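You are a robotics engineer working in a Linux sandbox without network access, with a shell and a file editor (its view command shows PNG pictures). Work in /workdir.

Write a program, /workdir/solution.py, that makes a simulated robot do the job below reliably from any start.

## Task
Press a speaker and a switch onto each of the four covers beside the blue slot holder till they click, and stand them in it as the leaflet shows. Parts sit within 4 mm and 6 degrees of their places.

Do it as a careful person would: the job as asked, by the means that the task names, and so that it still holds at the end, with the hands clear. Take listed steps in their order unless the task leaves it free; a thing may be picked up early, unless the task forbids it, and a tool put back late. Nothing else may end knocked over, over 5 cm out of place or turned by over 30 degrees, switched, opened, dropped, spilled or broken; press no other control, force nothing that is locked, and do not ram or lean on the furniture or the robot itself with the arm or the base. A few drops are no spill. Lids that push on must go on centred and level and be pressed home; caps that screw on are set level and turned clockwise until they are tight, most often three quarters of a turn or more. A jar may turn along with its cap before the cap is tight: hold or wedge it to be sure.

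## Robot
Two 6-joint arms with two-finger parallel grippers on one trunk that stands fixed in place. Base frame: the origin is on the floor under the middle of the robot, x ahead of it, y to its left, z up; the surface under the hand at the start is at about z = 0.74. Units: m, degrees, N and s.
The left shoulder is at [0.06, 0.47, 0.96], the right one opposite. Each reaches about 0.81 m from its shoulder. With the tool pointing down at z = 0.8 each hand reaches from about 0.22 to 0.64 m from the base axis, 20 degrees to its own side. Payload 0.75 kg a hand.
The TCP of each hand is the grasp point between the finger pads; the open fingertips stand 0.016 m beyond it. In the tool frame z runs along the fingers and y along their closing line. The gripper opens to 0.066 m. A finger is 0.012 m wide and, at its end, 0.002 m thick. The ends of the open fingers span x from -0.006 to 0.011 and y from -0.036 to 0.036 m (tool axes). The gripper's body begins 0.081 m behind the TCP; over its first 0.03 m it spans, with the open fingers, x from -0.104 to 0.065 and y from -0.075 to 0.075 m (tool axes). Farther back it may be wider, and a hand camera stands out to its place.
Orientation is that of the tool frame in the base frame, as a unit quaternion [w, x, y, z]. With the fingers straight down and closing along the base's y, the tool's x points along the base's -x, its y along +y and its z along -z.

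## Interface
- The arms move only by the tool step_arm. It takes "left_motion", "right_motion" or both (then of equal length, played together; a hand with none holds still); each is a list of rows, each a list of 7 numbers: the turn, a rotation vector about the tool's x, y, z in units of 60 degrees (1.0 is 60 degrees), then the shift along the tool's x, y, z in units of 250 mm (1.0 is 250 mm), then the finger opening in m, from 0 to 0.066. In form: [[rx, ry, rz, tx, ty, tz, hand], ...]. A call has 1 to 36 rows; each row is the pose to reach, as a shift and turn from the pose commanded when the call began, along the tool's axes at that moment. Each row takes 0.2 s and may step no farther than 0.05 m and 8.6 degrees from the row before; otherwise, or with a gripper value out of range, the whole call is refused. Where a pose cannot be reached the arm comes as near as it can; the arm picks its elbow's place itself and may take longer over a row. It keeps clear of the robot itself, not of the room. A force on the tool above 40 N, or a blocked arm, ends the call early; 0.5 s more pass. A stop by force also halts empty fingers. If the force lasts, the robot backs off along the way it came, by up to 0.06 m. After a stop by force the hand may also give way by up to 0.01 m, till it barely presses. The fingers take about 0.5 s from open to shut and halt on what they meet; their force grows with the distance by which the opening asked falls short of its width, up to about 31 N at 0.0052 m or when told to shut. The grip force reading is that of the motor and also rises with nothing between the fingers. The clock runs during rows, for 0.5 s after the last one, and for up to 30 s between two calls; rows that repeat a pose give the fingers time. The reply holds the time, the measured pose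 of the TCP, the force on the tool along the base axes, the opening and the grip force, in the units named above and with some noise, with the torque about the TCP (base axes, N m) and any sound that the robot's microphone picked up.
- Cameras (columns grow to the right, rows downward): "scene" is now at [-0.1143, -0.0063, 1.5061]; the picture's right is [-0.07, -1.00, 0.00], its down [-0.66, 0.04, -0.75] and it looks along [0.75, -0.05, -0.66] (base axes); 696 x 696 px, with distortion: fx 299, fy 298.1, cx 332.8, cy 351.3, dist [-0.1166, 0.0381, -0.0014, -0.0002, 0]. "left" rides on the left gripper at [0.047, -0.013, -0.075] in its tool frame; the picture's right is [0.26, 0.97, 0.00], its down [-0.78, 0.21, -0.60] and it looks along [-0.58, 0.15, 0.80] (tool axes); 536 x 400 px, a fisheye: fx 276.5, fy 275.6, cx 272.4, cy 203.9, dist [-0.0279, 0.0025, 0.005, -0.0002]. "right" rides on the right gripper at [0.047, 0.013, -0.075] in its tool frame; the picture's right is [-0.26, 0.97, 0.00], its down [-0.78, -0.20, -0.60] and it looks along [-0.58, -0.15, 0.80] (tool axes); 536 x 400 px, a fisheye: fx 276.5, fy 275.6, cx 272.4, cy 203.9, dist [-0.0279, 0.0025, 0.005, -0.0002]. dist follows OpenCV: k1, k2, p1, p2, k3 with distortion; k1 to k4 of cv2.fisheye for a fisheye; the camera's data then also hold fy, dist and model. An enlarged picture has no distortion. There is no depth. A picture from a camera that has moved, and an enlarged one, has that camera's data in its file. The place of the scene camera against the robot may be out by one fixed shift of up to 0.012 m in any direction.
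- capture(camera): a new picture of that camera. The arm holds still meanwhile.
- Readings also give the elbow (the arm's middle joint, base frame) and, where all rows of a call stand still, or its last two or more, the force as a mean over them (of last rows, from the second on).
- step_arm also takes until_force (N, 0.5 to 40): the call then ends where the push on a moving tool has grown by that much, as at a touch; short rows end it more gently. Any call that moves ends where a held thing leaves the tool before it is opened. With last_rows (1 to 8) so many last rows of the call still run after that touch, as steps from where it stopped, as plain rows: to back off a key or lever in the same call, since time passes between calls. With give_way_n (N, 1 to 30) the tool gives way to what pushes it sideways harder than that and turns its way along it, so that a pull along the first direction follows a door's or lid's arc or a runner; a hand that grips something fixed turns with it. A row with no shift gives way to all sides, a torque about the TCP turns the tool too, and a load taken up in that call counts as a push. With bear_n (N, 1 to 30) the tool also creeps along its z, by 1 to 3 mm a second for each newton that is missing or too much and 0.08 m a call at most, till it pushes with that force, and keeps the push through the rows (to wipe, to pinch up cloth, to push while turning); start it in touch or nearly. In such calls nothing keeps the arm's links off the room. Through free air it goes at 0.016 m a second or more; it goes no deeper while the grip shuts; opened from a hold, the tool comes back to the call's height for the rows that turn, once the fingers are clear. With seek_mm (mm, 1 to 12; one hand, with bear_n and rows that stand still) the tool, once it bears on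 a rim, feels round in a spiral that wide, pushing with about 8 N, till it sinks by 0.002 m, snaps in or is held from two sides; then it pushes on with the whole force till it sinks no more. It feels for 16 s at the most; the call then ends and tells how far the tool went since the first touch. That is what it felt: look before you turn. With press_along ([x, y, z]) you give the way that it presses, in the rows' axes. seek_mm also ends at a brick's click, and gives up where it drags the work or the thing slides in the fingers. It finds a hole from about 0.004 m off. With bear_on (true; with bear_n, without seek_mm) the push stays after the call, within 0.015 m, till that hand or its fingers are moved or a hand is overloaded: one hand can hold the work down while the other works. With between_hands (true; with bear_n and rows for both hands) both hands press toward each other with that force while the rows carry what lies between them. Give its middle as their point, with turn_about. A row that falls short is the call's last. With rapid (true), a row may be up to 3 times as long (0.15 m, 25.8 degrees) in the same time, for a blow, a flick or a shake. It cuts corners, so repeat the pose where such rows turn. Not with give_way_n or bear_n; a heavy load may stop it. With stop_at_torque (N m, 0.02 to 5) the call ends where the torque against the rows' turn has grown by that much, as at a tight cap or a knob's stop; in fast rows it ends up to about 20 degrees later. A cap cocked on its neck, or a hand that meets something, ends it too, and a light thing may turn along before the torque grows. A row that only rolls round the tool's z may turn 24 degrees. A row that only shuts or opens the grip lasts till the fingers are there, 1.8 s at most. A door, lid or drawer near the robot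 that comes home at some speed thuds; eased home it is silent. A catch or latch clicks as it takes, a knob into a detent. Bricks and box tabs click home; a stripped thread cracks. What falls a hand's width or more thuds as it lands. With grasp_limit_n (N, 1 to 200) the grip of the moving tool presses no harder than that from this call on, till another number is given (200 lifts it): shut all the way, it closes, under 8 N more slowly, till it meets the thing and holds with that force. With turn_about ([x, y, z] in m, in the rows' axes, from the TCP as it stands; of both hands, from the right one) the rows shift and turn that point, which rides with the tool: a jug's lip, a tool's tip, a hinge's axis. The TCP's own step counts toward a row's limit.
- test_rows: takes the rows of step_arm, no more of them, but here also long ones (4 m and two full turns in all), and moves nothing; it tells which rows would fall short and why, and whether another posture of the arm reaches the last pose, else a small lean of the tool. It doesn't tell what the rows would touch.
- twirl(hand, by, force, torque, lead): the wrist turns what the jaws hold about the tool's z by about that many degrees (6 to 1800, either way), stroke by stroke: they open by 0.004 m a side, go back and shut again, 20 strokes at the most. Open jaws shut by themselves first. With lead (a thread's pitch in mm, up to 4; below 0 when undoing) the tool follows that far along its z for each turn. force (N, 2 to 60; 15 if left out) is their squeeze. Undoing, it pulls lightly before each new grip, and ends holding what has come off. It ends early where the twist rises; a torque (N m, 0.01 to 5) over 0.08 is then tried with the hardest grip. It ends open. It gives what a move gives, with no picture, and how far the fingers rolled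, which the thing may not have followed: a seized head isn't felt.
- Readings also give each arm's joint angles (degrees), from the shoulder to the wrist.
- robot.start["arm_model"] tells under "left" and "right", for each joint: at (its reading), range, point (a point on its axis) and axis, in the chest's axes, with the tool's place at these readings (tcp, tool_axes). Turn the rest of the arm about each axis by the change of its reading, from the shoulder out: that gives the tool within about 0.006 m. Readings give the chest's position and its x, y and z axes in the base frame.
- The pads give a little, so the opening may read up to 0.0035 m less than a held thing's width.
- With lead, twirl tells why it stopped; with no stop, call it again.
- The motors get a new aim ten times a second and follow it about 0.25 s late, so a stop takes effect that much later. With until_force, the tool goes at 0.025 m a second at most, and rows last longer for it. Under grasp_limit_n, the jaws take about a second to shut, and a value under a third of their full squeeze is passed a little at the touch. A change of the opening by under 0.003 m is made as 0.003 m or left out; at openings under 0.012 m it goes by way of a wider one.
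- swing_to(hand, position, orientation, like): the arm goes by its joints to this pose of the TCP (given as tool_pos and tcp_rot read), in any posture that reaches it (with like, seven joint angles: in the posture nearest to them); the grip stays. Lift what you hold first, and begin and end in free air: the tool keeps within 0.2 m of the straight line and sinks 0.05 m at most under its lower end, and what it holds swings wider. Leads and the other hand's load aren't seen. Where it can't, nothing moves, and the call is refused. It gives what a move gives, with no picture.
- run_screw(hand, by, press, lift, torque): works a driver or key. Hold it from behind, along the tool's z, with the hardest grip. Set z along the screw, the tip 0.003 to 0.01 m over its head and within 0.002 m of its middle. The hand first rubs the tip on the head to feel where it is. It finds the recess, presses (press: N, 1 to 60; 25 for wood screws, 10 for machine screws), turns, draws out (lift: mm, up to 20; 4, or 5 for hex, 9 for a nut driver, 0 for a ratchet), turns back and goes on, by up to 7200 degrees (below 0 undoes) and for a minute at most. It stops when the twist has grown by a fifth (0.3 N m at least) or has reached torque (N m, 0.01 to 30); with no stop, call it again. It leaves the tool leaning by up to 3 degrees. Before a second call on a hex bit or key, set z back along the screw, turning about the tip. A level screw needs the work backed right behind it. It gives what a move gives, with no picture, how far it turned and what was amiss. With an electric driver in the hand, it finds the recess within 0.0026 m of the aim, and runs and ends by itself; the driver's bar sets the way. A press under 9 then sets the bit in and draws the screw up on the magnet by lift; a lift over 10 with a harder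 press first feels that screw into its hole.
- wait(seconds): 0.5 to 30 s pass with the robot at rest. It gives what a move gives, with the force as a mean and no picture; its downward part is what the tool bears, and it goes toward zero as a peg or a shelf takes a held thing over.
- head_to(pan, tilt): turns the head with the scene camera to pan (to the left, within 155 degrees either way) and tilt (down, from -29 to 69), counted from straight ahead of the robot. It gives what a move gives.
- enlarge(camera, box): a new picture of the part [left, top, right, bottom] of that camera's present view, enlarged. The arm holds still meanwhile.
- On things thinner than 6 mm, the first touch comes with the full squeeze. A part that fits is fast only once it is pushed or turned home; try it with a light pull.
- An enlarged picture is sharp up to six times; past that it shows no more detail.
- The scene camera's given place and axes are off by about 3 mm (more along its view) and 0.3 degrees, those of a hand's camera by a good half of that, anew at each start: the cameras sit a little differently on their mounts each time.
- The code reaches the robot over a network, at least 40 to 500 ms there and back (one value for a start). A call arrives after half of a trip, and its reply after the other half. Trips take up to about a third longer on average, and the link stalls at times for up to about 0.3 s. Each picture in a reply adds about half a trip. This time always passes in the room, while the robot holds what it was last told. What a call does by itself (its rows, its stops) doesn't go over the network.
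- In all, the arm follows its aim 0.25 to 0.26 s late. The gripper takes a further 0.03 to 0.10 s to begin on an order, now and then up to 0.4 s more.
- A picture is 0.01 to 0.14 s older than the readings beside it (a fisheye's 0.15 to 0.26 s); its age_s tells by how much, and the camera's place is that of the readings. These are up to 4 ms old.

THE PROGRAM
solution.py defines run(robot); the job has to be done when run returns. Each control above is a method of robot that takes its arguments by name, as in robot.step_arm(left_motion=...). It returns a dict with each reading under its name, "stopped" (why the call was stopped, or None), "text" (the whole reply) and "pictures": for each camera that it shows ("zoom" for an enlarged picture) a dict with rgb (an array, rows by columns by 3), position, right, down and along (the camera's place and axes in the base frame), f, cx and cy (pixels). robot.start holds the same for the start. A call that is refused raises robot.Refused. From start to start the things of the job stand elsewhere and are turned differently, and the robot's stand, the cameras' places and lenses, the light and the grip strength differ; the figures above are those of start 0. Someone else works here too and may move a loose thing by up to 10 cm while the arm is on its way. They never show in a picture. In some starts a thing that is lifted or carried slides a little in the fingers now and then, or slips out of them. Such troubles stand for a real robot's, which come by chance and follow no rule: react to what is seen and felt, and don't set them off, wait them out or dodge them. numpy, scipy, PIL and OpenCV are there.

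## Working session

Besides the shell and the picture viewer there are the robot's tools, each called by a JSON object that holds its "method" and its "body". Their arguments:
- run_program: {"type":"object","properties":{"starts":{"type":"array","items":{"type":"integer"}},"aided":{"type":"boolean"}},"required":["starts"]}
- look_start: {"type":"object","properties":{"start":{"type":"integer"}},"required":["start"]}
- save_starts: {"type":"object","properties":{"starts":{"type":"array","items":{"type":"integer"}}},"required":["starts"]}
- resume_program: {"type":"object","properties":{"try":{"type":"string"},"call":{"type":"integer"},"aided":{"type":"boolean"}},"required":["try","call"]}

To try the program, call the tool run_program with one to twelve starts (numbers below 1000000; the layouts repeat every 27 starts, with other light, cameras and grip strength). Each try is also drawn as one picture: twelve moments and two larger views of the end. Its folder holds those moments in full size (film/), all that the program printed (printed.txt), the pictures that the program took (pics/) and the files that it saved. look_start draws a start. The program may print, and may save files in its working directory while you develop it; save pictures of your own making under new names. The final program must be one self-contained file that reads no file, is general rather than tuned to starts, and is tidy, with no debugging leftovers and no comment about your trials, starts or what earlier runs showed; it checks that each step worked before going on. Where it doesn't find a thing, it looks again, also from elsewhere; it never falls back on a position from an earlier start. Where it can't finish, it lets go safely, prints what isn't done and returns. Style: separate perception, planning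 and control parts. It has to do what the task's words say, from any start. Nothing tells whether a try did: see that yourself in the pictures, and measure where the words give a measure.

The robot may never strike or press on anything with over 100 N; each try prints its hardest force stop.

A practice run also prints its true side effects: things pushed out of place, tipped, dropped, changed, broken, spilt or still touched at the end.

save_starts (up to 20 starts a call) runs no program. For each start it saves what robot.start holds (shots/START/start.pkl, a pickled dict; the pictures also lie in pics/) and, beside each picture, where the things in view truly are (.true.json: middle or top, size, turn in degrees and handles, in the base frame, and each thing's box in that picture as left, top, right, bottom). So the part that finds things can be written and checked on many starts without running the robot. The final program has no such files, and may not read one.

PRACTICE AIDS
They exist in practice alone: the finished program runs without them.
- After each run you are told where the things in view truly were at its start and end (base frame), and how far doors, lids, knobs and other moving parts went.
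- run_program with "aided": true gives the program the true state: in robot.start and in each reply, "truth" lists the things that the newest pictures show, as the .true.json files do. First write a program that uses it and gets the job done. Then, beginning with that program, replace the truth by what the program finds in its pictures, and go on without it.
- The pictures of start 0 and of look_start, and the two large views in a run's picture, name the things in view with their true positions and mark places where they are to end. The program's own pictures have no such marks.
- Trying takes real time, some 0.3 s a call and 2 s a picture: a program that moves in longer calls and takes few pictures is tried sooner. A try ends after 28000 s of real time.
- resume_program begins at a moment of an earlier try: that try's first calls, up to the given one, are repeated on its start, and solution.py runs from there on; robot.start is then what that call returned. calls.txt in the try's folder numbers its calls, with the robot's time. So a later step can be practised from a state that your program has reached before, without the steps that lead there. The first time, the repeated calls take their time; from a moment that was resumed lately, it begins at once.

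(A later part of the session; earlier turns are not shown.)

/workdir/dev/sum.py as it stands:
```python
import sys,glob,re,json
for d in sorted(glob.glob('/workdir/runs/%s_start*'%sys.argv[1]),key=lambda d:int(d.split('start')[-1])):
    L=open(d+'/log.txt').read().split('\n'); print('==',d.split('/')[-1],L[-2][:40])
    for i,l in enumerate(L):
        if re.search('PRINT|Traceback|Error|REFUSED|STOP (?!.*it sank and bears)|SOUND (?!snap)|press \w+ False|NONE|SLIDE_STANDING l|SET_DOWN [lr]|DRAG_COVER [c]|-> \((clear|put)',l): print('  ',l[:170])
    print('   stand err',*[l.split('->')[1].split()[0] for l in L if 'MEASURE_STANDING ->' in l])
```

```bash
cd /workdir && sed -i 's/re.search(.PRINT/re.search(r\x27PRINT/' dev/sum.py; cat > dev/l.sh <<'E'
# usage: l.sh RUN from to [all]
awk -v a=$2 -v b=$3 '{n=substr($1,2)+0; if(n>=a&&n<=b) print}' /workdir/runs/$1/log.txt | if [ -z "$4" ]; then grep -v "nudge\|  go \|kept\|SOUND snap\|it sank"; else cat; fi | sed 's/  */ /g; s/silver power //; s/green safe //; s/bare safe //' | cut -c1-${W:-150}
E
sh dev/l.sh 033_start1 335 530
```

```text
[336 597s] TRUE switch [333. 141. 747.] -151.00 136 [0.738, 0.755]
[336 597s] find 334 336 0.66 412 [0.49 0.75 0.18] z [-0.58 -0.36 -0.73] y [-0.5 0.86 -0.03] knob 1.14
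[336 597s] FIND_KNOB switch<[333.4 141.3 747.4] -151> 1.14
[336 597s] EXAMINE -> True cpu 10.2
[336 597s] plan_picking -> (8.94 left G(w26.8 o35 t109 c3.3) hand over) cpu 0.3
[336 597s] COME_TO left switch<[333.4 141.3 747.4] -151> G(w26.8 o35 t109 c3.3)
[338 611s] TRUE switch [333. 141. 747.] -151.00 136 [0.738, 0.755]
[338 611s] fit 338 switch 0.75 228 off [ 0.1 -0.9 -0.2 0.5 0.2 0.6]
[340 613s] TRUE switch [333. 141. 747.] -151.00 136 [0.738, 0.755]
[340 613s] fit 340 switch 0.80 202 off [ 0.2 0.7 0.2 -0.1 -0.1 -0.1]
[356 632s] TAKE left switch<[333.3 141.1 747.5] -151> G(w26.8 o35 t109 c3.3) 15
[357 635s] grip left (0, 15) -> 0.00
[358 636s] grip left (35,) -> 35.10
[359 638s] PRINT Trying again: the left hand missed a switch.
[359 638s] RECOVER
[360 639s] grip left (40,) -> 39.90
[366 647s] SURVEY 2 ['speaker'] (cover<[594.8 -72.3 740. ] -10> cover<[356.6 -43.9 740. ] 89>) (board<[383.2 110.5 740. ] -86>) speakers [299. -7. 762
[366 647s] plan_next_cover -> (bring cover<[356.6 -43.9 740. ] 89> <[356.6 -43.9 740. ] 89> None None) cpu 0.2
[366 647s] FIT_PART cover<[356.6 -43.9 740. ] 89> switch
[366 647s] EXAMINE glint<[293.8 98.4 745. ] 0>
[368 652s] TRUE switch [297. 98. 743.] -163.00 90 [0.74, 0.747]
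[370 655s] TRUE switch [297. 98. 743.] -163.00 90 [0.74, 0.747]
[370 655s] find 368 370 0.65 370 [ 2.37 -0.46 -4.11] z [-0.97 -0.24 0.04] y [-0.24 0.97 0. ] knob 1.59
[370 655s] FIND_KNOB switch<[299.1 98.6 740.8] 7> 1.59
[370 655s] EXAMINE -> True cpu 7.3
[370 655s] plan_picking -> None cpu 0.2
[370 655s] EXAMINE glint<[331.1 139.7 745. ] 0>
[372 666s] TRUE switch [333. 141. 747.] -151.00 136 [0.738, 0.755]
[374 669s] TRUE switch [333. 141. 747.] -151.00 136 [0.738, 0.755]
[374 669s] find 372 374 0.70 436 [0.54 0.49 0.36] z [-0.59 -0.36 -0.72] y [-0.51 0.86 -0.02] knob 1.34
[374 669s] FIND_KNOB switch<[333.4 141.2 747.5] -150> 1.34
[374 669s] EXAMINE -> True cpu 9.5
[374 669s] plan_picking -> (9.85 left G(w26.8 o35 t109 c3.3) hand over) cpu 0.3
[374 669s] COME_TO left switch<[333.4 141.2 747.5] -150> G(w26.8 o35 t109 c3.3)
[376 684s] TRUE switch [333. 141. 747.] -151.00 136 [0.738, 0.755]
[376 684s] fit 376 switch 0.81 155 off [-2.7 -0.6 -0.6 0.1 -0.3 1. ]
[378 687s] TRUE switch [333. 141. 747.] -151.00 136 [0.738, 0.755]
[378 687s] fit 378 switch 0.55 109 off [ 1.3 0.5 0.2 0. -0.9 0.5]
[384 694s] TAKE left switch<[334.5 141.8 746.9] -152> G(w26.8 o35 t109 c3.3) 15
[385 696s] grip left (0, 15) -> 14.10
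[386 698s] grip left (35,) -> 35.10
[387 700s] PRINT Trying again: the left hand missed a switch.
[387 700s] RECOVER
[388 701s] grip left (40,) -> 39.90
[394 708s] SURVEY 2 ['speaker'] (cover<[594.8 -72.2 740. ] -10> cover<[356.6 -43.9 740. ] 89>) (board<[386.4 109.5 740. ] -87>) speakers [299. -7. 762
[394 708s] plan_next_cover -> (bring cover<[356.6 -43.9 740. ] 89> <[356.6 -43.9 740. ] 89> None None) cpu 0.3
[394 708s] FIT_PART cover<[356.6 -43.9 740. ] 89> switch
[394 708s] EXAMINE glint<[293.8 98.4 745. ] 0>
[396 715s] TRUE switch [297. 98. 743.] -163.00 90 [0.74, 0.747]
[398 718s] TRUE switch [297. 98. 743.] -163.00 90 [0.74, 0.747]
[398 718s] find 396 398 0.65 367 [ 2.39 -0.5 -3.34] z [-0.97 -0.24 0.06] y [-0.24 0.97 0.01] knob 1.62
[398 718s] FIND_KNOB switch<[299.1 98.6 741.5] 8> 1.62
[398 718s] EXAMINE -> True cpu 10.2
[398 718s] plan_picking -> (5.11 left G(w26.8 o35 t89 c1.8) hand over) cpu 0.3
[398 718s] COME_TO left switch<[299.1 98.6 741.5] 8> G(w26.8 o35 t89 c1.8)
[400 731s] TRUE switch [297. 98. 743.] -163.00 90 [0.74, 0.747]
[400 731s] fit 400 switch 0.78 235 off [ 0.3 0.6 0.3 -0.7 -3.4 0.6]
[402 734s] TRUE switch [297. 98. 743.] -163.00 90 [0.74, 0.747]
[402 734s] fit 402 switch 0.69 201 off [ 0.1 -0.1 -0.4 0.2 0.4 0.4]
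[406 738s] TAKE left switch<[299. 99.2 741.9] 87> G(w26.8 o35 t89 c1.8) 15
[407 740s] grip left (0, 15) -> 26.70
[409 742s] TRUE switch [297. 97. 791.] 105.00 90 [0.786, 0.796]
[409 742s] fit 409 switch 0.73 209 off [ 3.2 0.1 0.1 -3. -0.4 5.5]
[409 742s] HAND_OVER left <[370. 25. 790.] 97> G(w6 o20 t0 c0.0)
[411 745s] TRUE switch [373. 24. 794.] 98.00 45 [0.786, 0.803]
[411 745s] fit 411 switch 0.68 196 off [-0.3 0.1 -0. 0.4 1.7 -0.1]
[411 745s] COME_TO right switch<[369.8 25.1 790.2] 97> G(w6 o20 t0 c0.0)
[413 749s] TRUE switch [373. 25. 793.] 98.00 46 [0.784, 0.801]
[413 749s] fit 413 switch 0.53 158 off [ 1.8 1.3 -0.6 1.4 -2.8 -0.4]
[415 752s] TRUE switch [373. 25. 792.] 98.00 46 [0.784, 0.8]
[415 752s] fit 415 switch 0.45 128 off [-0.1 0.3 0.1 0.3 -0. -0.1]
[419 757s] grip right (0, 200) -> 6.00
[420 758s] grip left (38,) -> 37.50
[423 765s] HAND_OVER -> right cpu 0.5
[425 769s] TRUE switch [352. 1. 791.] 90.00 3 [0.783, 0.799]
[425 769s] fit 425 switch 0.56 51 off [ -0.4 -0.5 -0.8 -22. 2.8 0.5]
[426 769s] TRUE cover [359. -44. 749.] 90.00 0 [0.74, 0.759]
[426 769s] fit 426 lying_cover 0.77 86 off [ 1.1 0.5 0.7 -0. -0. -0.1]
[426 769s] PRINT Trying again: the right arm cannot reach [374. 2. 786.].
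[426 769s] RECOVER
[429 773s] TRUE switch [352. 2. 812.] 90.00 3 [0.804, 0.82]
[429 773s] fit 429 switch 0.28 22 off [ -0.2 0.6 0.6 -15.8 1.6 -0.7]
[429 773s] SET_DOWN right
[429 773s] LAY right <[ 472. -100. 745.] -90> 15.00
[434 784s] grip right (15.0,) -> 15.00
[439 790s] SURVEY 2 ['speaker'] (cover<[594.8 -72.3 740. ] -10> cover<[356.6 -43.9 740. ] 89>) (board<[386.4 109.5 740. ] -87>) speakers [406. 164. 75
[441 796s] TRUE white parts board [389. 110. 747.] -87.00 0 [0.74, 0.754]
[445 804s] TRUE cover [359. -44. 749.] 90.00 0 [0.74, 0.759]
[445 804s] plan_next_cover -> (bring cover<[356.6 -43.9 740. ] 89> <[356.6 -43.9 740. ] 89> None None) cpu 0.3
[445 804s] FIT_PART cover<[356.6 -43.9 740. ] 89> switch
[445 804s] EXAMINE glint<[ 480.2 -102.5 745. ] 0>
[449 814s] TRUE switch [ 481. -102. 747.] -92.00 17 [0.736, 0.758]
[451 817s] TRUE switch [ 481. -102. 747.] -92.00 17 [0.736, 0.758]
[451 817s] find 449 451 0.69 447 [-1.74 -1.66 -0.55] z [0.29 0.01 0.96] y [ 0.96 -0.04 -0.29] knob 0.20
[451 817s] FIND_KNOB switch<[ 477.6 -104.1 741.6] -91> 0.20
[455 833s] TRUE switch [ 481. -102. 747.] -92.00 17 [0.736, 0.758]
[455 833s] fit 455 switch 0.73 226 off [-5.2 -0.4 1.4 -0. 2.8 -0.6]
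[457 835s] TRUE switch [ 481. -102. 747.] -92.00 17 [0.736, 0.758]
[457 835s] fit 457 switch 0.70 218 off [-5. -0.4 1.8 0.2 2.6 -0.6]
[457 835s] EXAMINE -> True cpu 7.3
[457 835s] plan_picking -> (12.95 right G(w6 o20 t20 c0.5) set down) cpu 0.1
[457 835s] EXAMINE glint<[333.9 139.3 745. ] 0>
[461 843s] TRUE switch [337. 139. 743.] 180.00 90 [0.74, 0.747]
[463 846s] TRUE switch [337. 139. 743.] 180.00 90 [0.74, 0.747]
[463 846s] find 461 463 0.75 429 [ 2.15 -0.85 -3.47] z [-1. 0.05 0.01] y [0.05 1. 0.01] knob 0.34
[463 846s] FIND_KNOB switch<[339.1 138.3 741.5] -56> 0.34
[465 858s] TRUE switch [337. 139. 743.] 180.00 90 [0.74, 0.747]
[465 858s] fit 465 switch 0.63 203 off [-0.4 -0.7 0.2 -0.4 0.5 0.8]
[467 861s] TRUE switch [337. 139. 743.] 180.00 90 [0.74, 0.747]
[467 861s] fit 467 switch 0.69 240 off [-1.2 -2.2 0.5 -0.4 0.6 0.9]
[469 867s] TRUE switch [337. 139. 743.] 180.00 90 [0.74, 0.747]
[469 867s] fit 469 switch 0.53 197 off [ 0.3 0.9 0.7 -0.2 -0.6 0.4]
[469 867s] EXAMINE -> True cpu 10.6
[469 867s] plan_picking -> None cpu 0.2
[471 873s] COME_TO right switch<[ 477.6 -104.1 741.6] -91> G(w6 o20 t20 c0.5)
[473 876s] TRUE switch [ 481. -102. 747.] -92.00 17 [0.736, 0.758]
[473 876s] fit 473 switch 0.56 126 off [-4.2 0.1 1.8 0.4 -0.4 -1.1]
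[475 878s] TRUE switch [ 481. -102. 747.] -92.00 17 [0.736, 0.758]
[475 878s] fit 475 switch 0.38 96 off [-0. -0.4 0.8 -0.4 0.3 -0.6]
[479 883s] TAKE right switch<[478.3 -99.8 744.1] -93> G(w6 o20 t20 c0.5) 15
[480 885s] grip right (0, 15) -> 6.00
[482 887s] TRUE switch [ 482. -102. 792.] -93.00 17 [0.781, 0.803]
[482 887s] fit 482 switch 0.49 87 off [ 0.6 -1. 0.4 0.5 -0.2 -1.1]
[482 887s] SET_DOWN right ()
[482 887s] LAY right <[ 472. -100. 745.] -59> 15.00
[486 894s] grip right (15.0,) -> 15.00
[487 896s] FIT_PART -> False cpu 18.9
[491 901s] SURVEY 2 ['speaker'] (cover<[594.8 -72.2 740. ] -10> cover<[356.5 -43.9 740. ] 89>) (board<[386.4 109.5 740. ] -87>) speakers [406. 164. 75
[493 906s] TRUE white parts board [389. 110. 747.] -87.00 0 [0.74, 0.754]
[497 914s] TRUE cover [359. -44. 749.] 90.00 0 [0.74, 0.759]
[497 914s] plan_next_cover -> (bring cover<[356.5 -43.9 740. ] 89> <[356.5 -43.9 740. ] 89> None None) cpu 0.3
[497 914s] FIT_PART cover<[356.5 -43.9 740. ] 89> switch
[497 914s] EXAMINE glint<[ 475.8 -101. 745. ] 0>
[501 925s] TRUE switch [ 476. -100. 747.] -59.00 17 [0.736, 0.758]
[503 928s] TRUE switch [ 476. -100. 747.] -59.00 17 [0.736, 0.758]
[503 928s] find 501 503 0.65 391 [-2.85 -0.7 0.06] z [0.25 0.16 0.96] y [ 0.82 0.5 -0.3 ] knob 0.40
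[503 928s] FIND_KNOB switch<[ 472.2 -102.2 742.2] -58> 0.40
[503 928s] EXAMINE -> True cpu 8.7
[503 928s] plan_picking -> (12.72 right G(w6 o20 t20 c0.5) set down) cpu 0.1
[503 928s] EXAMINE glint<[333.9 139.3 745. ] 0>
[505 939s] TRUE switch [337. 139. 743.] 180.00 90 [0.74, 0.747]
[507 942s] TRUE switch [337. 139. 743.] 180.00 90 [0.74, 0.747]
[507 942s] find 505 507 0.75 424 [ 2.09 -1.02 -3.37] z [-1. 0.05 0.01] y [0.05 1. 0.01] knob 0.34
[507 942s] FIND_KNOB switch<[338.9 138.1 741.6] -51> 0.34
[509 952s] TRUE switch [337. 139. 743.] 180.00 90 [0.74, 0.747]
[509 952s] fit 509 switch 0.68 220 off [-0.5 -0.4 -0.1 -0.3 0.6 0.6]
[511 957s] TRUE switch [337. 139. 743.] 180.00 90 [0.74, 0.747]
[511 957s] fit 511 switch 0.67 207 off [ 0.6 0.4 0.6 -0.3 -0.4 0.2]
[511 957s] EXAMINE -> True cpu 7.1
[511 957s] plan_picking -> None cpu 0.1
[513 962s] COME_TO right switch<[ 472.2 -102.2 742.2] -58> G(w6 o20 t20 c0.5)
[515 966s] TRUE switch [ 476. -100. 747.] -59.00 17 [0.736, 0.758]
[515 966s] fit 515 switch 0.53 132 off [-2.7 2.3 1.8 0.5 -1.3 -1.1]
[517 968s] TRUE switch [ 476. -100. 747.] -59.00 17 [0.736, 0.758]
[517 968s] fit 517 switch 0.51 133 off [-0.6 -0.9 1.6 -1.4 2.8 1.2]
[522 974s] TAKE right switch<[472.4 -98.1 745. ] -59> G(w6 o20 t20 c0.5) 15
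[523 976s] grip right (0, 15) -> 6.00
[525 978s] TRUE switch [476. -99. 792.] -59.00 17 [0.781, 0.803]
[525 978s] fit 525 switch 0.47 82 off [ 0.7 0. -3. -6.1 0.5 -1.7]
[525 978s] SET_DOWN right ()
[525 978s] LAY right <[ 472. -100. 745.] -90> 15.00
[530 986s] grip right (15.0,) -> 15.00
```

```bash
cd /workdir && wc -l src/*.py dev/harness.py && cat dev/harness.py && cat mk.sh && cat dev/x21.py
```

```text
   199 src/a_geometry.py
   322 src/b_vision.py
   200 src/c_models.py
   240 src/d_finding.py
   163 src/d_scene.py
   281 src/e_arm.py
    69 src/f_calibration.py
   380 src/g_planning.py
   457 src/h_task.py
   117 dev/harness.py
  2428 total
import pickle,os,json,time,traceback,sys
np.set_printoptions(precision=2,suppress=True,linewidth=250)
def startno(): return int(os.getcwd().split('start')[-1])
LOG=[]; _out=open('log.txt','a'); CALLS=[0]; NOW=[0]; VIEWS={}; VERB=True
_print=print
def say(*a):
    _print('[%d %.0fs]'%(CALLS[0],NOW[0]),*[('%.2f'%x if isinstance(x,float) else x) for x in a],file=_out,flush=True)
class Spy:
    def __init__(s,robot): s._r=robot; s.start=robot.start; s.Refused=robot.Refused
    def __getattr__(s,n):
        f=getattr(s._r,n)
        def g(**k):
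            try: r=f(**k)
            except s.Refused as e: CALLS[0]+=1; say('REFUSED',n,e); raise
            CALLS[0]+=1; NOW[0]=r.get('time',NOW[0]); s.last=r
            if r.get('stopped'): say('STOP',r['stopped'][:160])
            if 'heard' in r['text']: say('SOUND',r.get('heard'))
            if n=='enlarge':
                d=dict(r['pictures']['zoom']); cv2.imwrite('v%d.png'%CALLS[0],d.pop('rgb')[:,:,::-1]); VIEWS[CALLS[0]]=dict(data=d)
            return r
        return g
_follow=Arm.follow
def _f(s,path):
    _follow(s,path)
    if len(path): d=s.tool; g=s.place(path[-1]); say('  go',s.side,g[:3,3].round(),'err',(apply(d,TIP)-apply(g,TIP)).round(1),rotvec(d@inv(g)).round(1),'q',s.q.round())
Arm.follow=_f
_nudge=Arm.nudge
def _n(s,goal,point=TIP):
    w=goal-apply(s.tool,point); _nudge(s,goal,point); say('    nudge',s.side,w.round(1),'left',(goal-apply(s.tool,point)).round(1),'F',s.force)
Arm.nudge=_n
def near(robot,p,n=1):
    t=robot.last.get('truth')
    if t:
        t=t['things'] if isinstance(t,dict) else t
        for x in sorted([x for x in t if 'centre' in x],key=lambda x:np.linalg.norm(np.array(x['centre'])*1000-p))[:n]: say('     TRUE',x['name'],np.array(x['centre'])*1000,x.get('yaw'),x.get('tilt'),x.get('foot_top_z'))
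_look=Arm.look
def _l(s,p,span):
    v=_look(s,p,span); v.call=CALLS[0]; VIEWS[CALLS[0]].update(T=v.T.copy(),tool=s.tool,o=s.opening,h=s.side,p=np.array(p),q=s.q.copy(),fits=[]); near(s.robot,p); return v
Arm.look=_l
_hlook=Head.look
def _hl(s,p,span):
    v=_hlook(s,p,span); v.call=CALLS[0]; VIEWS[CALLS[0]].update(T=v.T.copy(),h='scene',p=np.array(p),fits=[]); span<200 and near(s.robot,p,3); return v
Head.look=_hl
_locate=locate
def locate(view,model,guesses,*a,**k):
    f=_locate(view,model,guesses,*a,**k); g=guesses[len(guesses)//2]
    say('   fit',view.call,model.__name__,float(f.share),f.hits,'off',unstep(inv(g)@f.T).round(1)); VIEWS[view.call]['fits'].append((model.__name__,f.T,g)); return f
_frc=fit_raised_cover
def fit_raised_cover(view,T,*a):
    f=_frc(view,T,*a)
    if f: say('   fit',view.call,'raised',float(f.share),f.hits,'off',unstep(inv(T)@f.T).round(1)); VIEWS[view.call]['fits'].append(('raised_cover',f.T,T))
    else: say('   fit',view.call,'raised NONE'); VIEWS[view.call]['fits'].append(('raised_cover',T,T))
    return f
def print(*a): say('PRINT',*a)
_find=SwitchFinder.find
def _fi(s,views,p,r):
    f=_find(s,views,p,r); say('   find',views[0].call,views[1].call,float(f.share),f.hits,apply(f.T,SWITCH_MIDDLE)-p,'z',f.T[:3,2],'y',f.T[:3,1],'knob',float(knob_shows(views,f.T)))
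    for v in views: VIEWS[v.call]['fits'].append(('switch',f.T,f.T))
    return f
SwitchFinder.find=_fi
def brief(x):
    if isinstance(x,np.ndarray): return '<%s %d>'%(x[:3,3].round(1),yaw_of(x)) if x.shape==(4,4) else str(x.round(1))
    if isinstance(x,Arm): return x.side
    if isinstance(x,Thing): return x.kind+brief(x.T)
    if isinstance(x,Grasp): return 'G(w%g o%g t%d c%.1f)'%(x.width,x.opening,tilt(x.T),x.cost)
    if isinstance(x,(list,tuple)): return '('+' '.join(map(brief,x))+')'
    if isinstance(x,np.bool_): return str(x)
    if isinstance(x,float): return '%.2f'%x
    return str(x) if isinstance(x,(str,int,bool,type(None))) else type(x).__name__
def traced(f,name,args=True):
    def g(*a,**k):
        if args: say(name,*map(brief,a[1:]))
        t=time.process_time(); r=f(*a,**k)
        if r is not None or not args: say(name,'->',brief(r),'cpu %.1f'%(time.process_time()-t))
        return r
    return g
for _n_ in 'take lay take_cover drag_cover stand_cover lower_into measure_standing slide_standing find_knob examine come_to set_down hand_over fit_part recover'.split():
    if hasattr(Job,_n_): setattr(Job,_n_,traced(getattr(Job,_n_),_n_.upper()))
for _n_ in 'plan_next_cover plan_picking'.split(): globals()[_n_]=traced(globals()[_n_],_n_,False)
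_grip=Arm.grip
def _g(s,*a): _grip(s,*a); say('  grip',s.side,a,'->',float(s.opening))
Arm.grip=_g
_press=Arm.press_home
def _p(s,*a):
    T=s.load; r=_press(s,*a); say('  press',s.side,r,unstep(inv(T)@s.load).round(1)); return r
Arm.press_home=_p
_survey=Job.survey
def _su(s):
    _survey(s); c=s.scene; say('SURVEY',s.standing,s.fitted,brief(c.covers),brief(c.boards),'speakers',*[p.at.round() for p in c.speakers],'switches',*[p.at.round() for p in c.switches])
Job.survey=_su
def keeping(n):
    f=getattr(Job,n)
    def g(s,*a):
        keep(s,'k%d'%CALLS[0],(n,a)); return f(s,*a)
    setattr(Job,n,g)
for _n_ in 'advance fit_part stand_cover'.split(): keeping(_n_)
def register():
    import types; m=types.ModuleType(__name__); m.__dict__.update(globals()); sys.modules[__name__]=m
def keep(job,name,what=None):
    register(); t=time.process_time()
    st={k:v for k,v in job.__dict__.items() if k not in('arms','left','right','calibration','head','finder','dbg')}
    pickle.dump((CALLS[0],st,[{k:v for k,v in a.__dict__.items() if k not in('robot','lens','chain')} for a in job.arms],{k:v for k,v in job.head.__dict__.items() if k!='robot'},START[0],what),open(name+'.pkl','wb')); say('kept',name,what and what[0]); dump()
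def restore(robot,f):
    register()
    n,st,arms,head,start,what=pickle.load(open('/workdir/runs/'+f+'.pkl','rb')); robot.start=START[0]=start; job=Job.__new__(Job); job.__dict__.update(st); CALLS[0]=n
    job.left,job.right=job.arms=[Arm(robot,s) for s in SIDES]; job.head=Head.__new__(Head); job.head.__dict__.update(head,robot=robot); job.finder=SwitchFinder()
    for a,d in zip(job.arms,arms): a.__dict__.update(d)
    return job,what
START=[None]
def dump(): pickle.dump(VIEWS,open('log.pkl','wb'))
_run=globals().get('run')
def run(robot):
    robot=Spy(robot); START[0]=robot.start
    try: experiment(robot)
    except Exception: say(traceback.format_exc()); _print(traceback.format_exc()[-120:])
    finally: dump(); say('END cpu',time.process_time())
def truth(name): return [t for t in json.load(open('/workdir/shots/%d/pics/000_scene.true.json'%(startno()%27)))['things'] if name in t['name']]
cat /workdir/src/*.py /workdir/dev/harness.py /workdir/dev/$1.py > /workdir/solution.py; python3 -m py_compile /workdir/solution.py
python3 /workdir/dev/lint.py
def experiment(robot): _run(robot)
```

```bash
cd /workdir && cat src/h_task.py
```

```text
# ======================================================================================
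# The job: each step looks, moves, and checks that it worked.
# ======================================================================================

PARTS = ("speaker", "switch")


class Job:
    def __init__(self, robot):
        self.left, self.right = self.arms = [Arm(robot, side) for side in SIDES]
        self.head, self.finder = Head(robot), SwitchFinder()
        self.holder = self.holder_from_head = self.scene = None
        self.calibrated, self.stand_error = False, 0.0
        self.standing, self.fitted = 0, []
        self.failed_grasps, self.failed_places = [], []

    # ---- getting about

    def go(self, arm, goal, pace=50):
        """By a free route to a posture or a pose of the tool."""
        q = goal if goal.ndim == 1 else arm.posture(goal)
        if q is None:
            raise Trouble(f"the {arm.side} arm cannot reach {goal[:3, 3].round()}")
        arm.travel(Workspace(self.scene, self.left.held, self.right.held).route(arm, q), pace)

    def park(self, *arms):
        for arm in arms:
            if not arm.parked:
                self.go(arm, REST)
                arm.swing(REST)

    def other(self, arm):
        return self.left if arm is self.right else self.right

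    def survey(self):
        self.park(*self.arms)
        wide = self.head.look(apply(self.holder, (240, -60, 0)), 700)
        close = self.head.look(apply(self.holder, (0, -180, 0)), 420)
        self.scene = Scene(wide, close, self.holder, self.standing)

    def search(self, wanted):
        """The things that `wanted` lists; where the head has seen none, the hands' cameras look over the table."""
        for arm, x, y in ((self.left, 0, -180), (self.right, 170, -170), (self.right, 330, -130),
                          (self.right, 200, 50), (self.left, -150, -160)):
            point = apply(self.holder, (x, y, 0))
            q = None if wanted() else plan_far_look(arm, point, 0, 15)
            if q is not None:
                self.park(self.other(arm))
                arm.asked_opening = OPEN
                self.go(arm, q)
                self.scene.add_view(arm.look(point, 400), point)
        return wanted()

    # ---- preparing

    def prepare(self):
        for arm in self.arms:
            for q in ((10, 5, 90, 0, 25, 0), (25, -5, 85, 0, 25, 0), (0, 10, 90, 0, 45, 0)):
                arm.swing(np.array(q, float))
                arm.grip(44)
                if calibrate_mount(arm):
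                    break
            arm.swing(REST)
        for point, span in (((530, 130, TABLE), 420), ((530, 130, TABLE), 650), ((530, 0, TABLE), 900)):
            view = self.head.look(point, span)
            fit = find_holder(view)
            if fit:
                self.holder = levelled(fit.T, view.eye)
                break
        else:
            raise Trouble("the slot holder is not to be seen")
        self.survey()
        self.calibrate()

    def calibrate(self):
        """Lets each hand's camera look at the holder and at covers from several sides."""
        marks = [self.holder] + [cover.T for cover in self.scene.covers]
        if len(marks) < 2:
            raise Trouble("no cover is to be seen")
        calibration = Calibration(self.arms, marks)
        for arm in self.arms:
            covers = 3 * sorted(range(1, len(marks)), key=lambda k: np.linalg.norm(marks[k][:3, 3] - arm.shoulder))
            second, third = (0, covers[1]) if arm is self.left else covers[1:3]
            arm.asked_opening = OPEN
            for mark, roll, lean in ((covers[0], 0, 15), (covers[0], 70, 15), (second, 60, 20), (second, 0, 0),
                                     (second, -70, 20), (third, 0, 40)):
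                point = calibration.marks[mark][:3, 3]
                q = plan_far_look(arm, point, roll, lean)
                if q is not None:
                    self.go(arm, q)
                    calibration.sight(arm, arm.look(point, 290), mark)
            self.park(arm)
            if calibration.count(arm) < 3:
                raise Trouble(f"the {arm.side} hand's camera does not find the covers")
        self.head.shift, self.holder_from_head = calibration.scene_shift, calibration.scene_shift @ self.holder
        self.holder, self.calibrated = calibration.marks[0], True

    # ---- taking and leaving things

    def take(self, arm, thing, grasp, limit):
        """Grips a thing that the hand has come to, and lifts it."""
        arm.grip(0, limit)
        if abs(arm.opening - grasp.width) > 2.5:
            self.failed_grasps.append(thing.T @ grasp.T)
            arm.let_go(grasp.opening)
            arm.move(arm.tool @ shift(z=-30))
            raise Trouble(f"the {arm.side} hand missed a {thing.kind}")
        arm.held, arm.grasp = thing, grasp.T
        arm.move(shift(z=HOVER) @ arm.tool, pace=25)

    def lay(self, arm, T, opening):
        """Lays the thing held down at a pose on the table."""
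        thing = arm.held
        self.go(arm, shift(z=HOVER) @ T @ arm.grasp, 35)
        arm.approach(T @ arm.grasp, 5, 0.8, inv(arm.grasp)[:3, 3], -UP)
        thing.T = T
        arm.let_go(opening)
        arm.move(shift(z=HOVER) @ arm.tool)

    def see_load(self, arm):
        """Looks how the thing lies in the fingers, where it may have slid."""
        kind, T = arm.held.kind, arm.load
        if arm.opening < 3:
            raise Trouble(f"the {arm.side} hand lost a {kind}")
        axis, centre = arm.grasp[:3, 1], apply(arm.grasp, TIP - (0, 0, 3))
        if kind == "cover":
            fit = fit_raised_cover(arm.look(apply(T, (0, 10, 0)), 260), T, self.fitted, axis, centre)
        elif kind == "speaker":
            fit = fit_speaker(arm.look(T[:3, 3], 48), T, (1.5, 1.5, 0.4, 2, 2, 8), 5)
        else:
            fit = fit_switch(arm.look(apply(T, SWITCH_MIDDLE), 48), spun(T, range(-24, 25, 8), axis, centre),
                             (1.5, 1.5, 1.5, 4, 4, 4), 6)
        if fit:
            arm.grasp = inv(fit.T) @ arm.tool
        return fit is not None

    # ---- covers

    def see_cover(self, arm, cover):
        for span, reach in ((240, 14), (330, 45)):
            fit = fit_cover(arm.look(cover.at, span), cover.T, slack(3, 1.5, 1.2, 0.3), reach)
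            if fit:
                cover.T = flat(*fit.T[:2, 3], yaw_of(fit.T), fit.T[2, 3])
                return
        raise Trouble("a cover is not where it was")

    def take_cover(self, arm, cover, grasp):
        self.park(self.other(arm))
        arm.asked_opening = grasp.opening
        self.go(arm, shift(z=HOVER + 20) @ cover.T @ grasp.T)
        self.see_cover(arm, cover)
        arm.approach(cover.T @ grasp.T, 4, 0.8, way=-UP)
        self.take(arm, cover, grasp, 200)
        self.see_load(arm)

    def carry_cover(self, cover, target, arm, grasp):
        self.take_cover(arm, cover, grasp)
        self.lay(arm, target, grasp.opening)
        self.see_cover(arm, cover)

    def drag_cover(self, cover, arm, touch, by):
        """Draws a cover nearer with the fingertips on its bare plate."""
        arm.asked_opening = DRAG_OPENING
        self.go(arm, shift(z=HOVER) @ cover.T @ touch)
        self.see_cover(arm, cover)
        arm.approach(shift(z=-2) @ cover.T @ touch, 7, 0.7, way=-UP)
        arm.drag(shift(*by) @ cover.T @ touch, 8)
        cover.T = shift(*by) @ cover.T
        arm.move(shift(z=HOVER) @ arm.tool)

    def bring_cover(self):
        """Gives the cover to work on once it lies in reach of both hands, and None while there is more to do."""
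        covers = self.search(lambda: self.scene.claim(self.fitted))
        if not covers:
            raise Trouble("the next cover is not to be seen")
        missing = [kind for kind in PARTS if kind not in self.fitted]
        what, thing, *how = plan_next_cover(self.scene, self.arms, covers, self.next_stand, missing)
        if what == "drag":
            self.drag_cover(thing, *how)
        elif what == "clear":
            self.pick_part([thing], None, how)
        elif how[1]:
            self.carry_cover(thing, *how)
        return thing if what == "bring" else None

    @property
    def next_stand(self):
        return self.holder @ STANDS[self.standing]

    def stand_cover(self, cover):
        arm, aimed = self.left, self.next_stand @ shift(x=-self.stand_error)
        plan = plan_standing(Workspace(self.scene, cover), arm, cover.T, aimed)
        if plan is None:
            raise Trouble("the cover has left the reach of the left hand")
        grasp = plan[1]
        self.take_cover(arm, cover, grasp)
        self.go(arm, entry(aimed, arm.grasp)[0], 30)
        for _ in range(3):
            self.see_load(arm)
            if self.lower_into(arm, aimed):
                break
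            arm.move(*entry(aimed, arm.grasp)[3::-1], pace=15)
        else:
            raise Trouble("the cover does not go into its slot")
        arm.let_go(grasp.opening)
        cover.T = aimed
        arm.move(arm.tool @ shift(z=-60), pace=20)
        near = self.see_standing(arm, cover)
        error = self.measure_standing()
        if error is None and not near:
            raise Trouble("the cover does not stand in its slot")
        if error is not None:
            self.stand_error += error
            if abs(error) > 2.2:
                self.slide_standing(arm, cover, grasp, -error)
        self.standing, self.fitted = self.standing + 1, []

    def lower_into(self, arm, stand):
        """Tells whether the cover held has gone down to the slot's floor."""
        foot, up, sag = apply(inv(arm.grasp), COVER_FOOT), stand[:3, 1], 0.0
        for T in entry(stand, arm.grasp)[1:]:
            arm.move(shift(*sag * up) @ T, pace=12)
            high = (apply(arm.tool, foot) - apply(T, foot)) @ up
            if high > 7:
                return False
            sag = np.clip(sag - 0.7 * high, -2, 5)
        arm.creep(apply(stand, COVER_FOOT - (0, 3, 0)), -up, 1.0, foot)
        return True

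    def see_standing(self, arm, cover):
        fit = fit_raised_cover(arm.look(apply(cover.T, (0, -10, 0)), 300), cover.T, PARTS, (1, 0, 0), COVER_FOOT)
        if fit and alike(fit.T, cover.T, (12, 9)):
            cover.T = fit.T
            return True
        return False

    def measure_standing(self):
        """How far along its slot the newest cover stands from the middle; None where its parts don't show there."""
        self.park(self.left)
        T = self.holder_from_head @ STANDS[self.standing] @ SETTLING
        fit = fit_seated_parts(self.head.look(apply(T, (40, 25, 10)), 170), T)
        return fit and apply(inv(T), apply(fit.T, (40, 25, 0)))[0] - 40

    def slide_standing(self, arm, cover, grasp, by):
        """Moves a standing cover along its slot."""
        self.go(arm, cover.T @ grasp.T @ shift(z=-60))
        if self.see_standing(arm, cover):
            arm.approach(cover.T @ grasp.T, 5, 0.8)
            arm.grip(0)
            T, up = shift(*by * cover.T[:3, 0]) @ arm.tool, cover.T[:3, 1]
            arm.move(shift(*6 * up) @ arm.tool, shift(*6 * up) @ T, pace=10)
            arm.creep(apply(T, TIP), -up, 0.6)
            arm.let_go(grasp.opening)
            arm.move(arm.tool @ shift(z=-60), pace=20)

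    # ---- speakers and switches

    def examine(self, glint):
        """Looks from two sides how a switch lies; tells whether it is one."""
        arm = min(self.arms, key=lambda arm: np.linalg.norm(glint.at - arm.shoulder) - 120 * arm.sign)
        self.park(self.other(arm))
        arm.asked_opening = 50
        for rolls in ((20, -50), (-20, 55)):
            views = []
            for roll in rolls:
                self.go(arm, plan_close_look(Workspace(self.scene), arm, glint.at, roll))
                views.append(arm.look(glint.at, 64))
            fit = self.finder.find(views, glint.at, 9)
            if fit.share > 0.5 and fit.hits > 120:
                glint.kind, glint.T = "switch", fit.T
                self.find_knob(glint, knob_shows(views, fit.T))
                return True
        return False

    def find_knob(self, part, evidence):
        """Turns a switch's pose the right way round, looking under it where the knob hasn't shown."""
        if abs(evidence) < 0.4:
            looks = [(cost + 3 * arm.parked, arm, q) for arm in self.arms
                     for cost, q in plan_side_looks(Workspace(self.scene), arm, part.T)]
            for _, arm, q in sorted(looks, key=lambda look: look[0])[:3]:
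                self.park(self.other(arm))
                arm.asked_opening = 50
                self.go(arm, q)
                view = arm.look(apply(part.T, SWITCH_MIDDLE), 50)
                fit = fit_switch(view, [part.T], (2, 2, 2, 3, 3, 3), 6)
                evidence += knob_shows([view], fit.T) if fit else 0
                if abs(evidence) > 0.4:
                    break
        if evidence < 0:
            part.T = part.T @ turn(z=180)

    def see_part(self, arm, part, room, reach):
        if part.kind == "speaker":
            fit = fit_speaker(arm.look(part.at, 28 + 2 * reach + 12), part.T, slack(room, 6, room / 2, 0.5), reach)
        else:
            view = arm.look(apply(part.T, SWITCH_MIDDLE), 40 + 2 * reach)
            fit = fit_switch(view, [part.T], (room, room, room, 3, 3, 3), reach)
        if fit:
            part.T = fit.T
        return fit is not None

    def come_to(self, arm, part, grasp):
        """Brings the open fingers round a small part, looking at it on the way."""
        arm.asked_opening = grasp.opening
        self.go(arm, part.T @ grasp.T @ shift(z=-35))
        if not self.see_part(arm, part, 2.5, 12 if part.kind == "speaker" else 6):
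            raise Trouble(f"a {part.kind} is not where it was")
        arm.move(part.T @ grasp.T @ shift(z=-11), pace=20)
        if not self.see_part(arm, part, 1.0, 3):
            raise Trouble(f"a {part.kind} is not where it was")
        arm.approach(part.T @ grasp.T, 5, 0.5)

    def choose_part(self, parts, seat):
        """The easiest of the parts, with the plan for picking it."""
        def bother(part):
            troubles = sum(np.linalg.norm(part.at - place) < 20 for place in self.failed_places)
            return 30 * troubles + np.linalg.norm(part.at - (350, 60, TABLE)) / 10

        options = []
        for part in sorted(parts, key=bother):
            if part.kind == "glint" and not self.examine(part):
                self.failed_places.append(part.at)
                continue
            plan = plan_picking(self.scene, self.arms, part, seat, self.failed_grasps)
            options += [(*plan, part)] if plan else []
            if plan and plan[0] < 7:
                break
        if not options:
            raise Trouble("no part can be picked")
        return cheapest(options)[1:]

    def pick_part(self, parts, seat, keep_free=()):
        """Gives the arm that holds one of the parts ready for the seat; None if one was only laid better."""
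        arm, grasp, then, part = self.choose_part(parts, seat)
        self.park(self.other(arm))
        self.failed_places.append(part.at)
        self.come_to(arm, part, grasp)
        self.take(arm, part, grasp, 15)
        if then == "fit":
            return arm
        self.see_load(arm)
        plan = then == "hand over" and plan_handover(Workspace(self.scene, part), arm, self.other(arm), arm.grasp, seat)
        if plan:
            return self.hand_over(arm, *plan[1:])
        self.set_down(arm, keep_free)
        return None

    def set_down(self, arm, keep_free=()):
        plan = plan_setting_down(self.scene, arm, arm.held, arm.grasp, keep_free)
        if plan is None:
            raise Trouble(f"there is no room to lay the {arm.held.kind} down")
        self.lay(arm, shift(z=0.8) @ plan[1], arm.opening + 9)

    def hand_over(self, giver, T, grasp):
        taker, part = self.other(giver), giver.held
        self.go(giver, T @ giver.grasp, 35)
        if not self.see_load(giver):
            raise Trouble("the switch is not to be seen in the fingers")
        part.T = giver.load
        self.come_to(taker, part, grasp)
        taker.grip(0, 200)
        if abs(taker.opening - grasp.width) > 2.5:
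            taker.let_go(grasp.opening)
            taker.move(taker.tool @ shift(z=-HOVER))
            raise Trouble("the second hand missed the switch")
        giver.let_go(38)
        taker.held, taker.grasp = part, grasp.T
        giver.move(giver.tool @ shift(z=-HOVER), pace=20)
        self.park(giver)
        return taker

    def fit_part(self, cover, kind):
        arm = self.pick_part(self.search(lambda: self.scene.parts(kind)), cover.T @ SEATS[kind])
        if arm is None:
            return False
        part = arm.held
        for _ in range(4):
            self.go(arm, plan_hover(arm, cover.T @ SEATS[kind] @ arm.grasp, cover.at), 35)
            self.see_load(arm)
            self.see_cover(arm, cover)
            T = cover.T @ SEATS[kind] @ arm.grasp
            arm.move(shift(z=25) @ T, pace=25)
            arm.approach(shift(z=4.5) @ T, 5, 0.4, inv(arm.grasp)[:3, 3], -UP)
            if arm.press_home(20, 3):
                break
            arm.move(shift(z=25) @ arm.tool, pace=15)
            arm.swing(arm.q)
        else:
            raise Trouble(f"the {kind} does not snap in")
        self.fitted.append(kind)
        self.scene.parts(kind).remove(part)
        arm.let_go(arm.opening + 12)
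        arm.move(shift(z=HOVER) @ arm.tool, pace=25)
        arm.swing(arm.q)
        return True

    # ---- the whole

    def advance(self):
        self.survey()
        cover = self.bring_cover()
        if cover and all(self.fit_part(cover, kind) for kind in PARTS if kind not in self.fitted):
            self.stand_cover(cover)

    def recover(self):
        """After a trouble: brings the hands back to rest, and lays down what they hold."""
        for arm in sorted(self.arms, key=lambda arm: arm.held is not None):
            if arm.held and arm.opening > 3:
                self.unload(arm)
            elif not arm.parked and self.scene:
                arm.let_go(max(arm.opening, min(arm.opening + 12, 40)))
                with contextlib.suppress(Trouble):
                    arm.move(arm.tool @ shift(z=-35), pace=20)
                arm.swing(arm.q)
            if self.scene:
                self.park(arm)

    def unload(self, arm):
        if arm.held.kind == "cover":
            self.lay(arm, arm.held.T, COVER_GRASPS[0].opening)
        else:
            arm.move(shift(z=20) @ arm.tool, pace=20)
            arm.swing(arm.q)
            self.see_load(arm)
            self.set_down(arm)

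    def work(self):
        """Goes on, through a limited number of troubles, until all covers stand."""
        troubles, steps, troubled = 0, 0, False
        while self.standing < len(STANDS) and troubles < 14 and steps < 40:
            try:
                if troubled:
                    self.recover()
                troubled = False
                if not self.calibrated:
                    self.prepare()
                steps += 1
                self.advance()
            except Trouble as trouble:
                troubles, troubled = troubles + 1, True
                print(f"Trying again: {trouble}.")

    def finish(self):
        for _ in range(2):
            with contextlib.suppress(Trouble):
                self.recover()
        if self.standing < len(STANDS):
            fitted = " and ".join(self.fitted) or "no part"
            print(f"Not done: {self.standing} of {len(STANDS)} covers stand in the holder; the next has {fitted} on it.")
        else:
            print("Done: all covers stand in the holder, each with its speaker and switch.")


def run(robot):
    job = Job(robot)
    job.work()
    job.finish()
```

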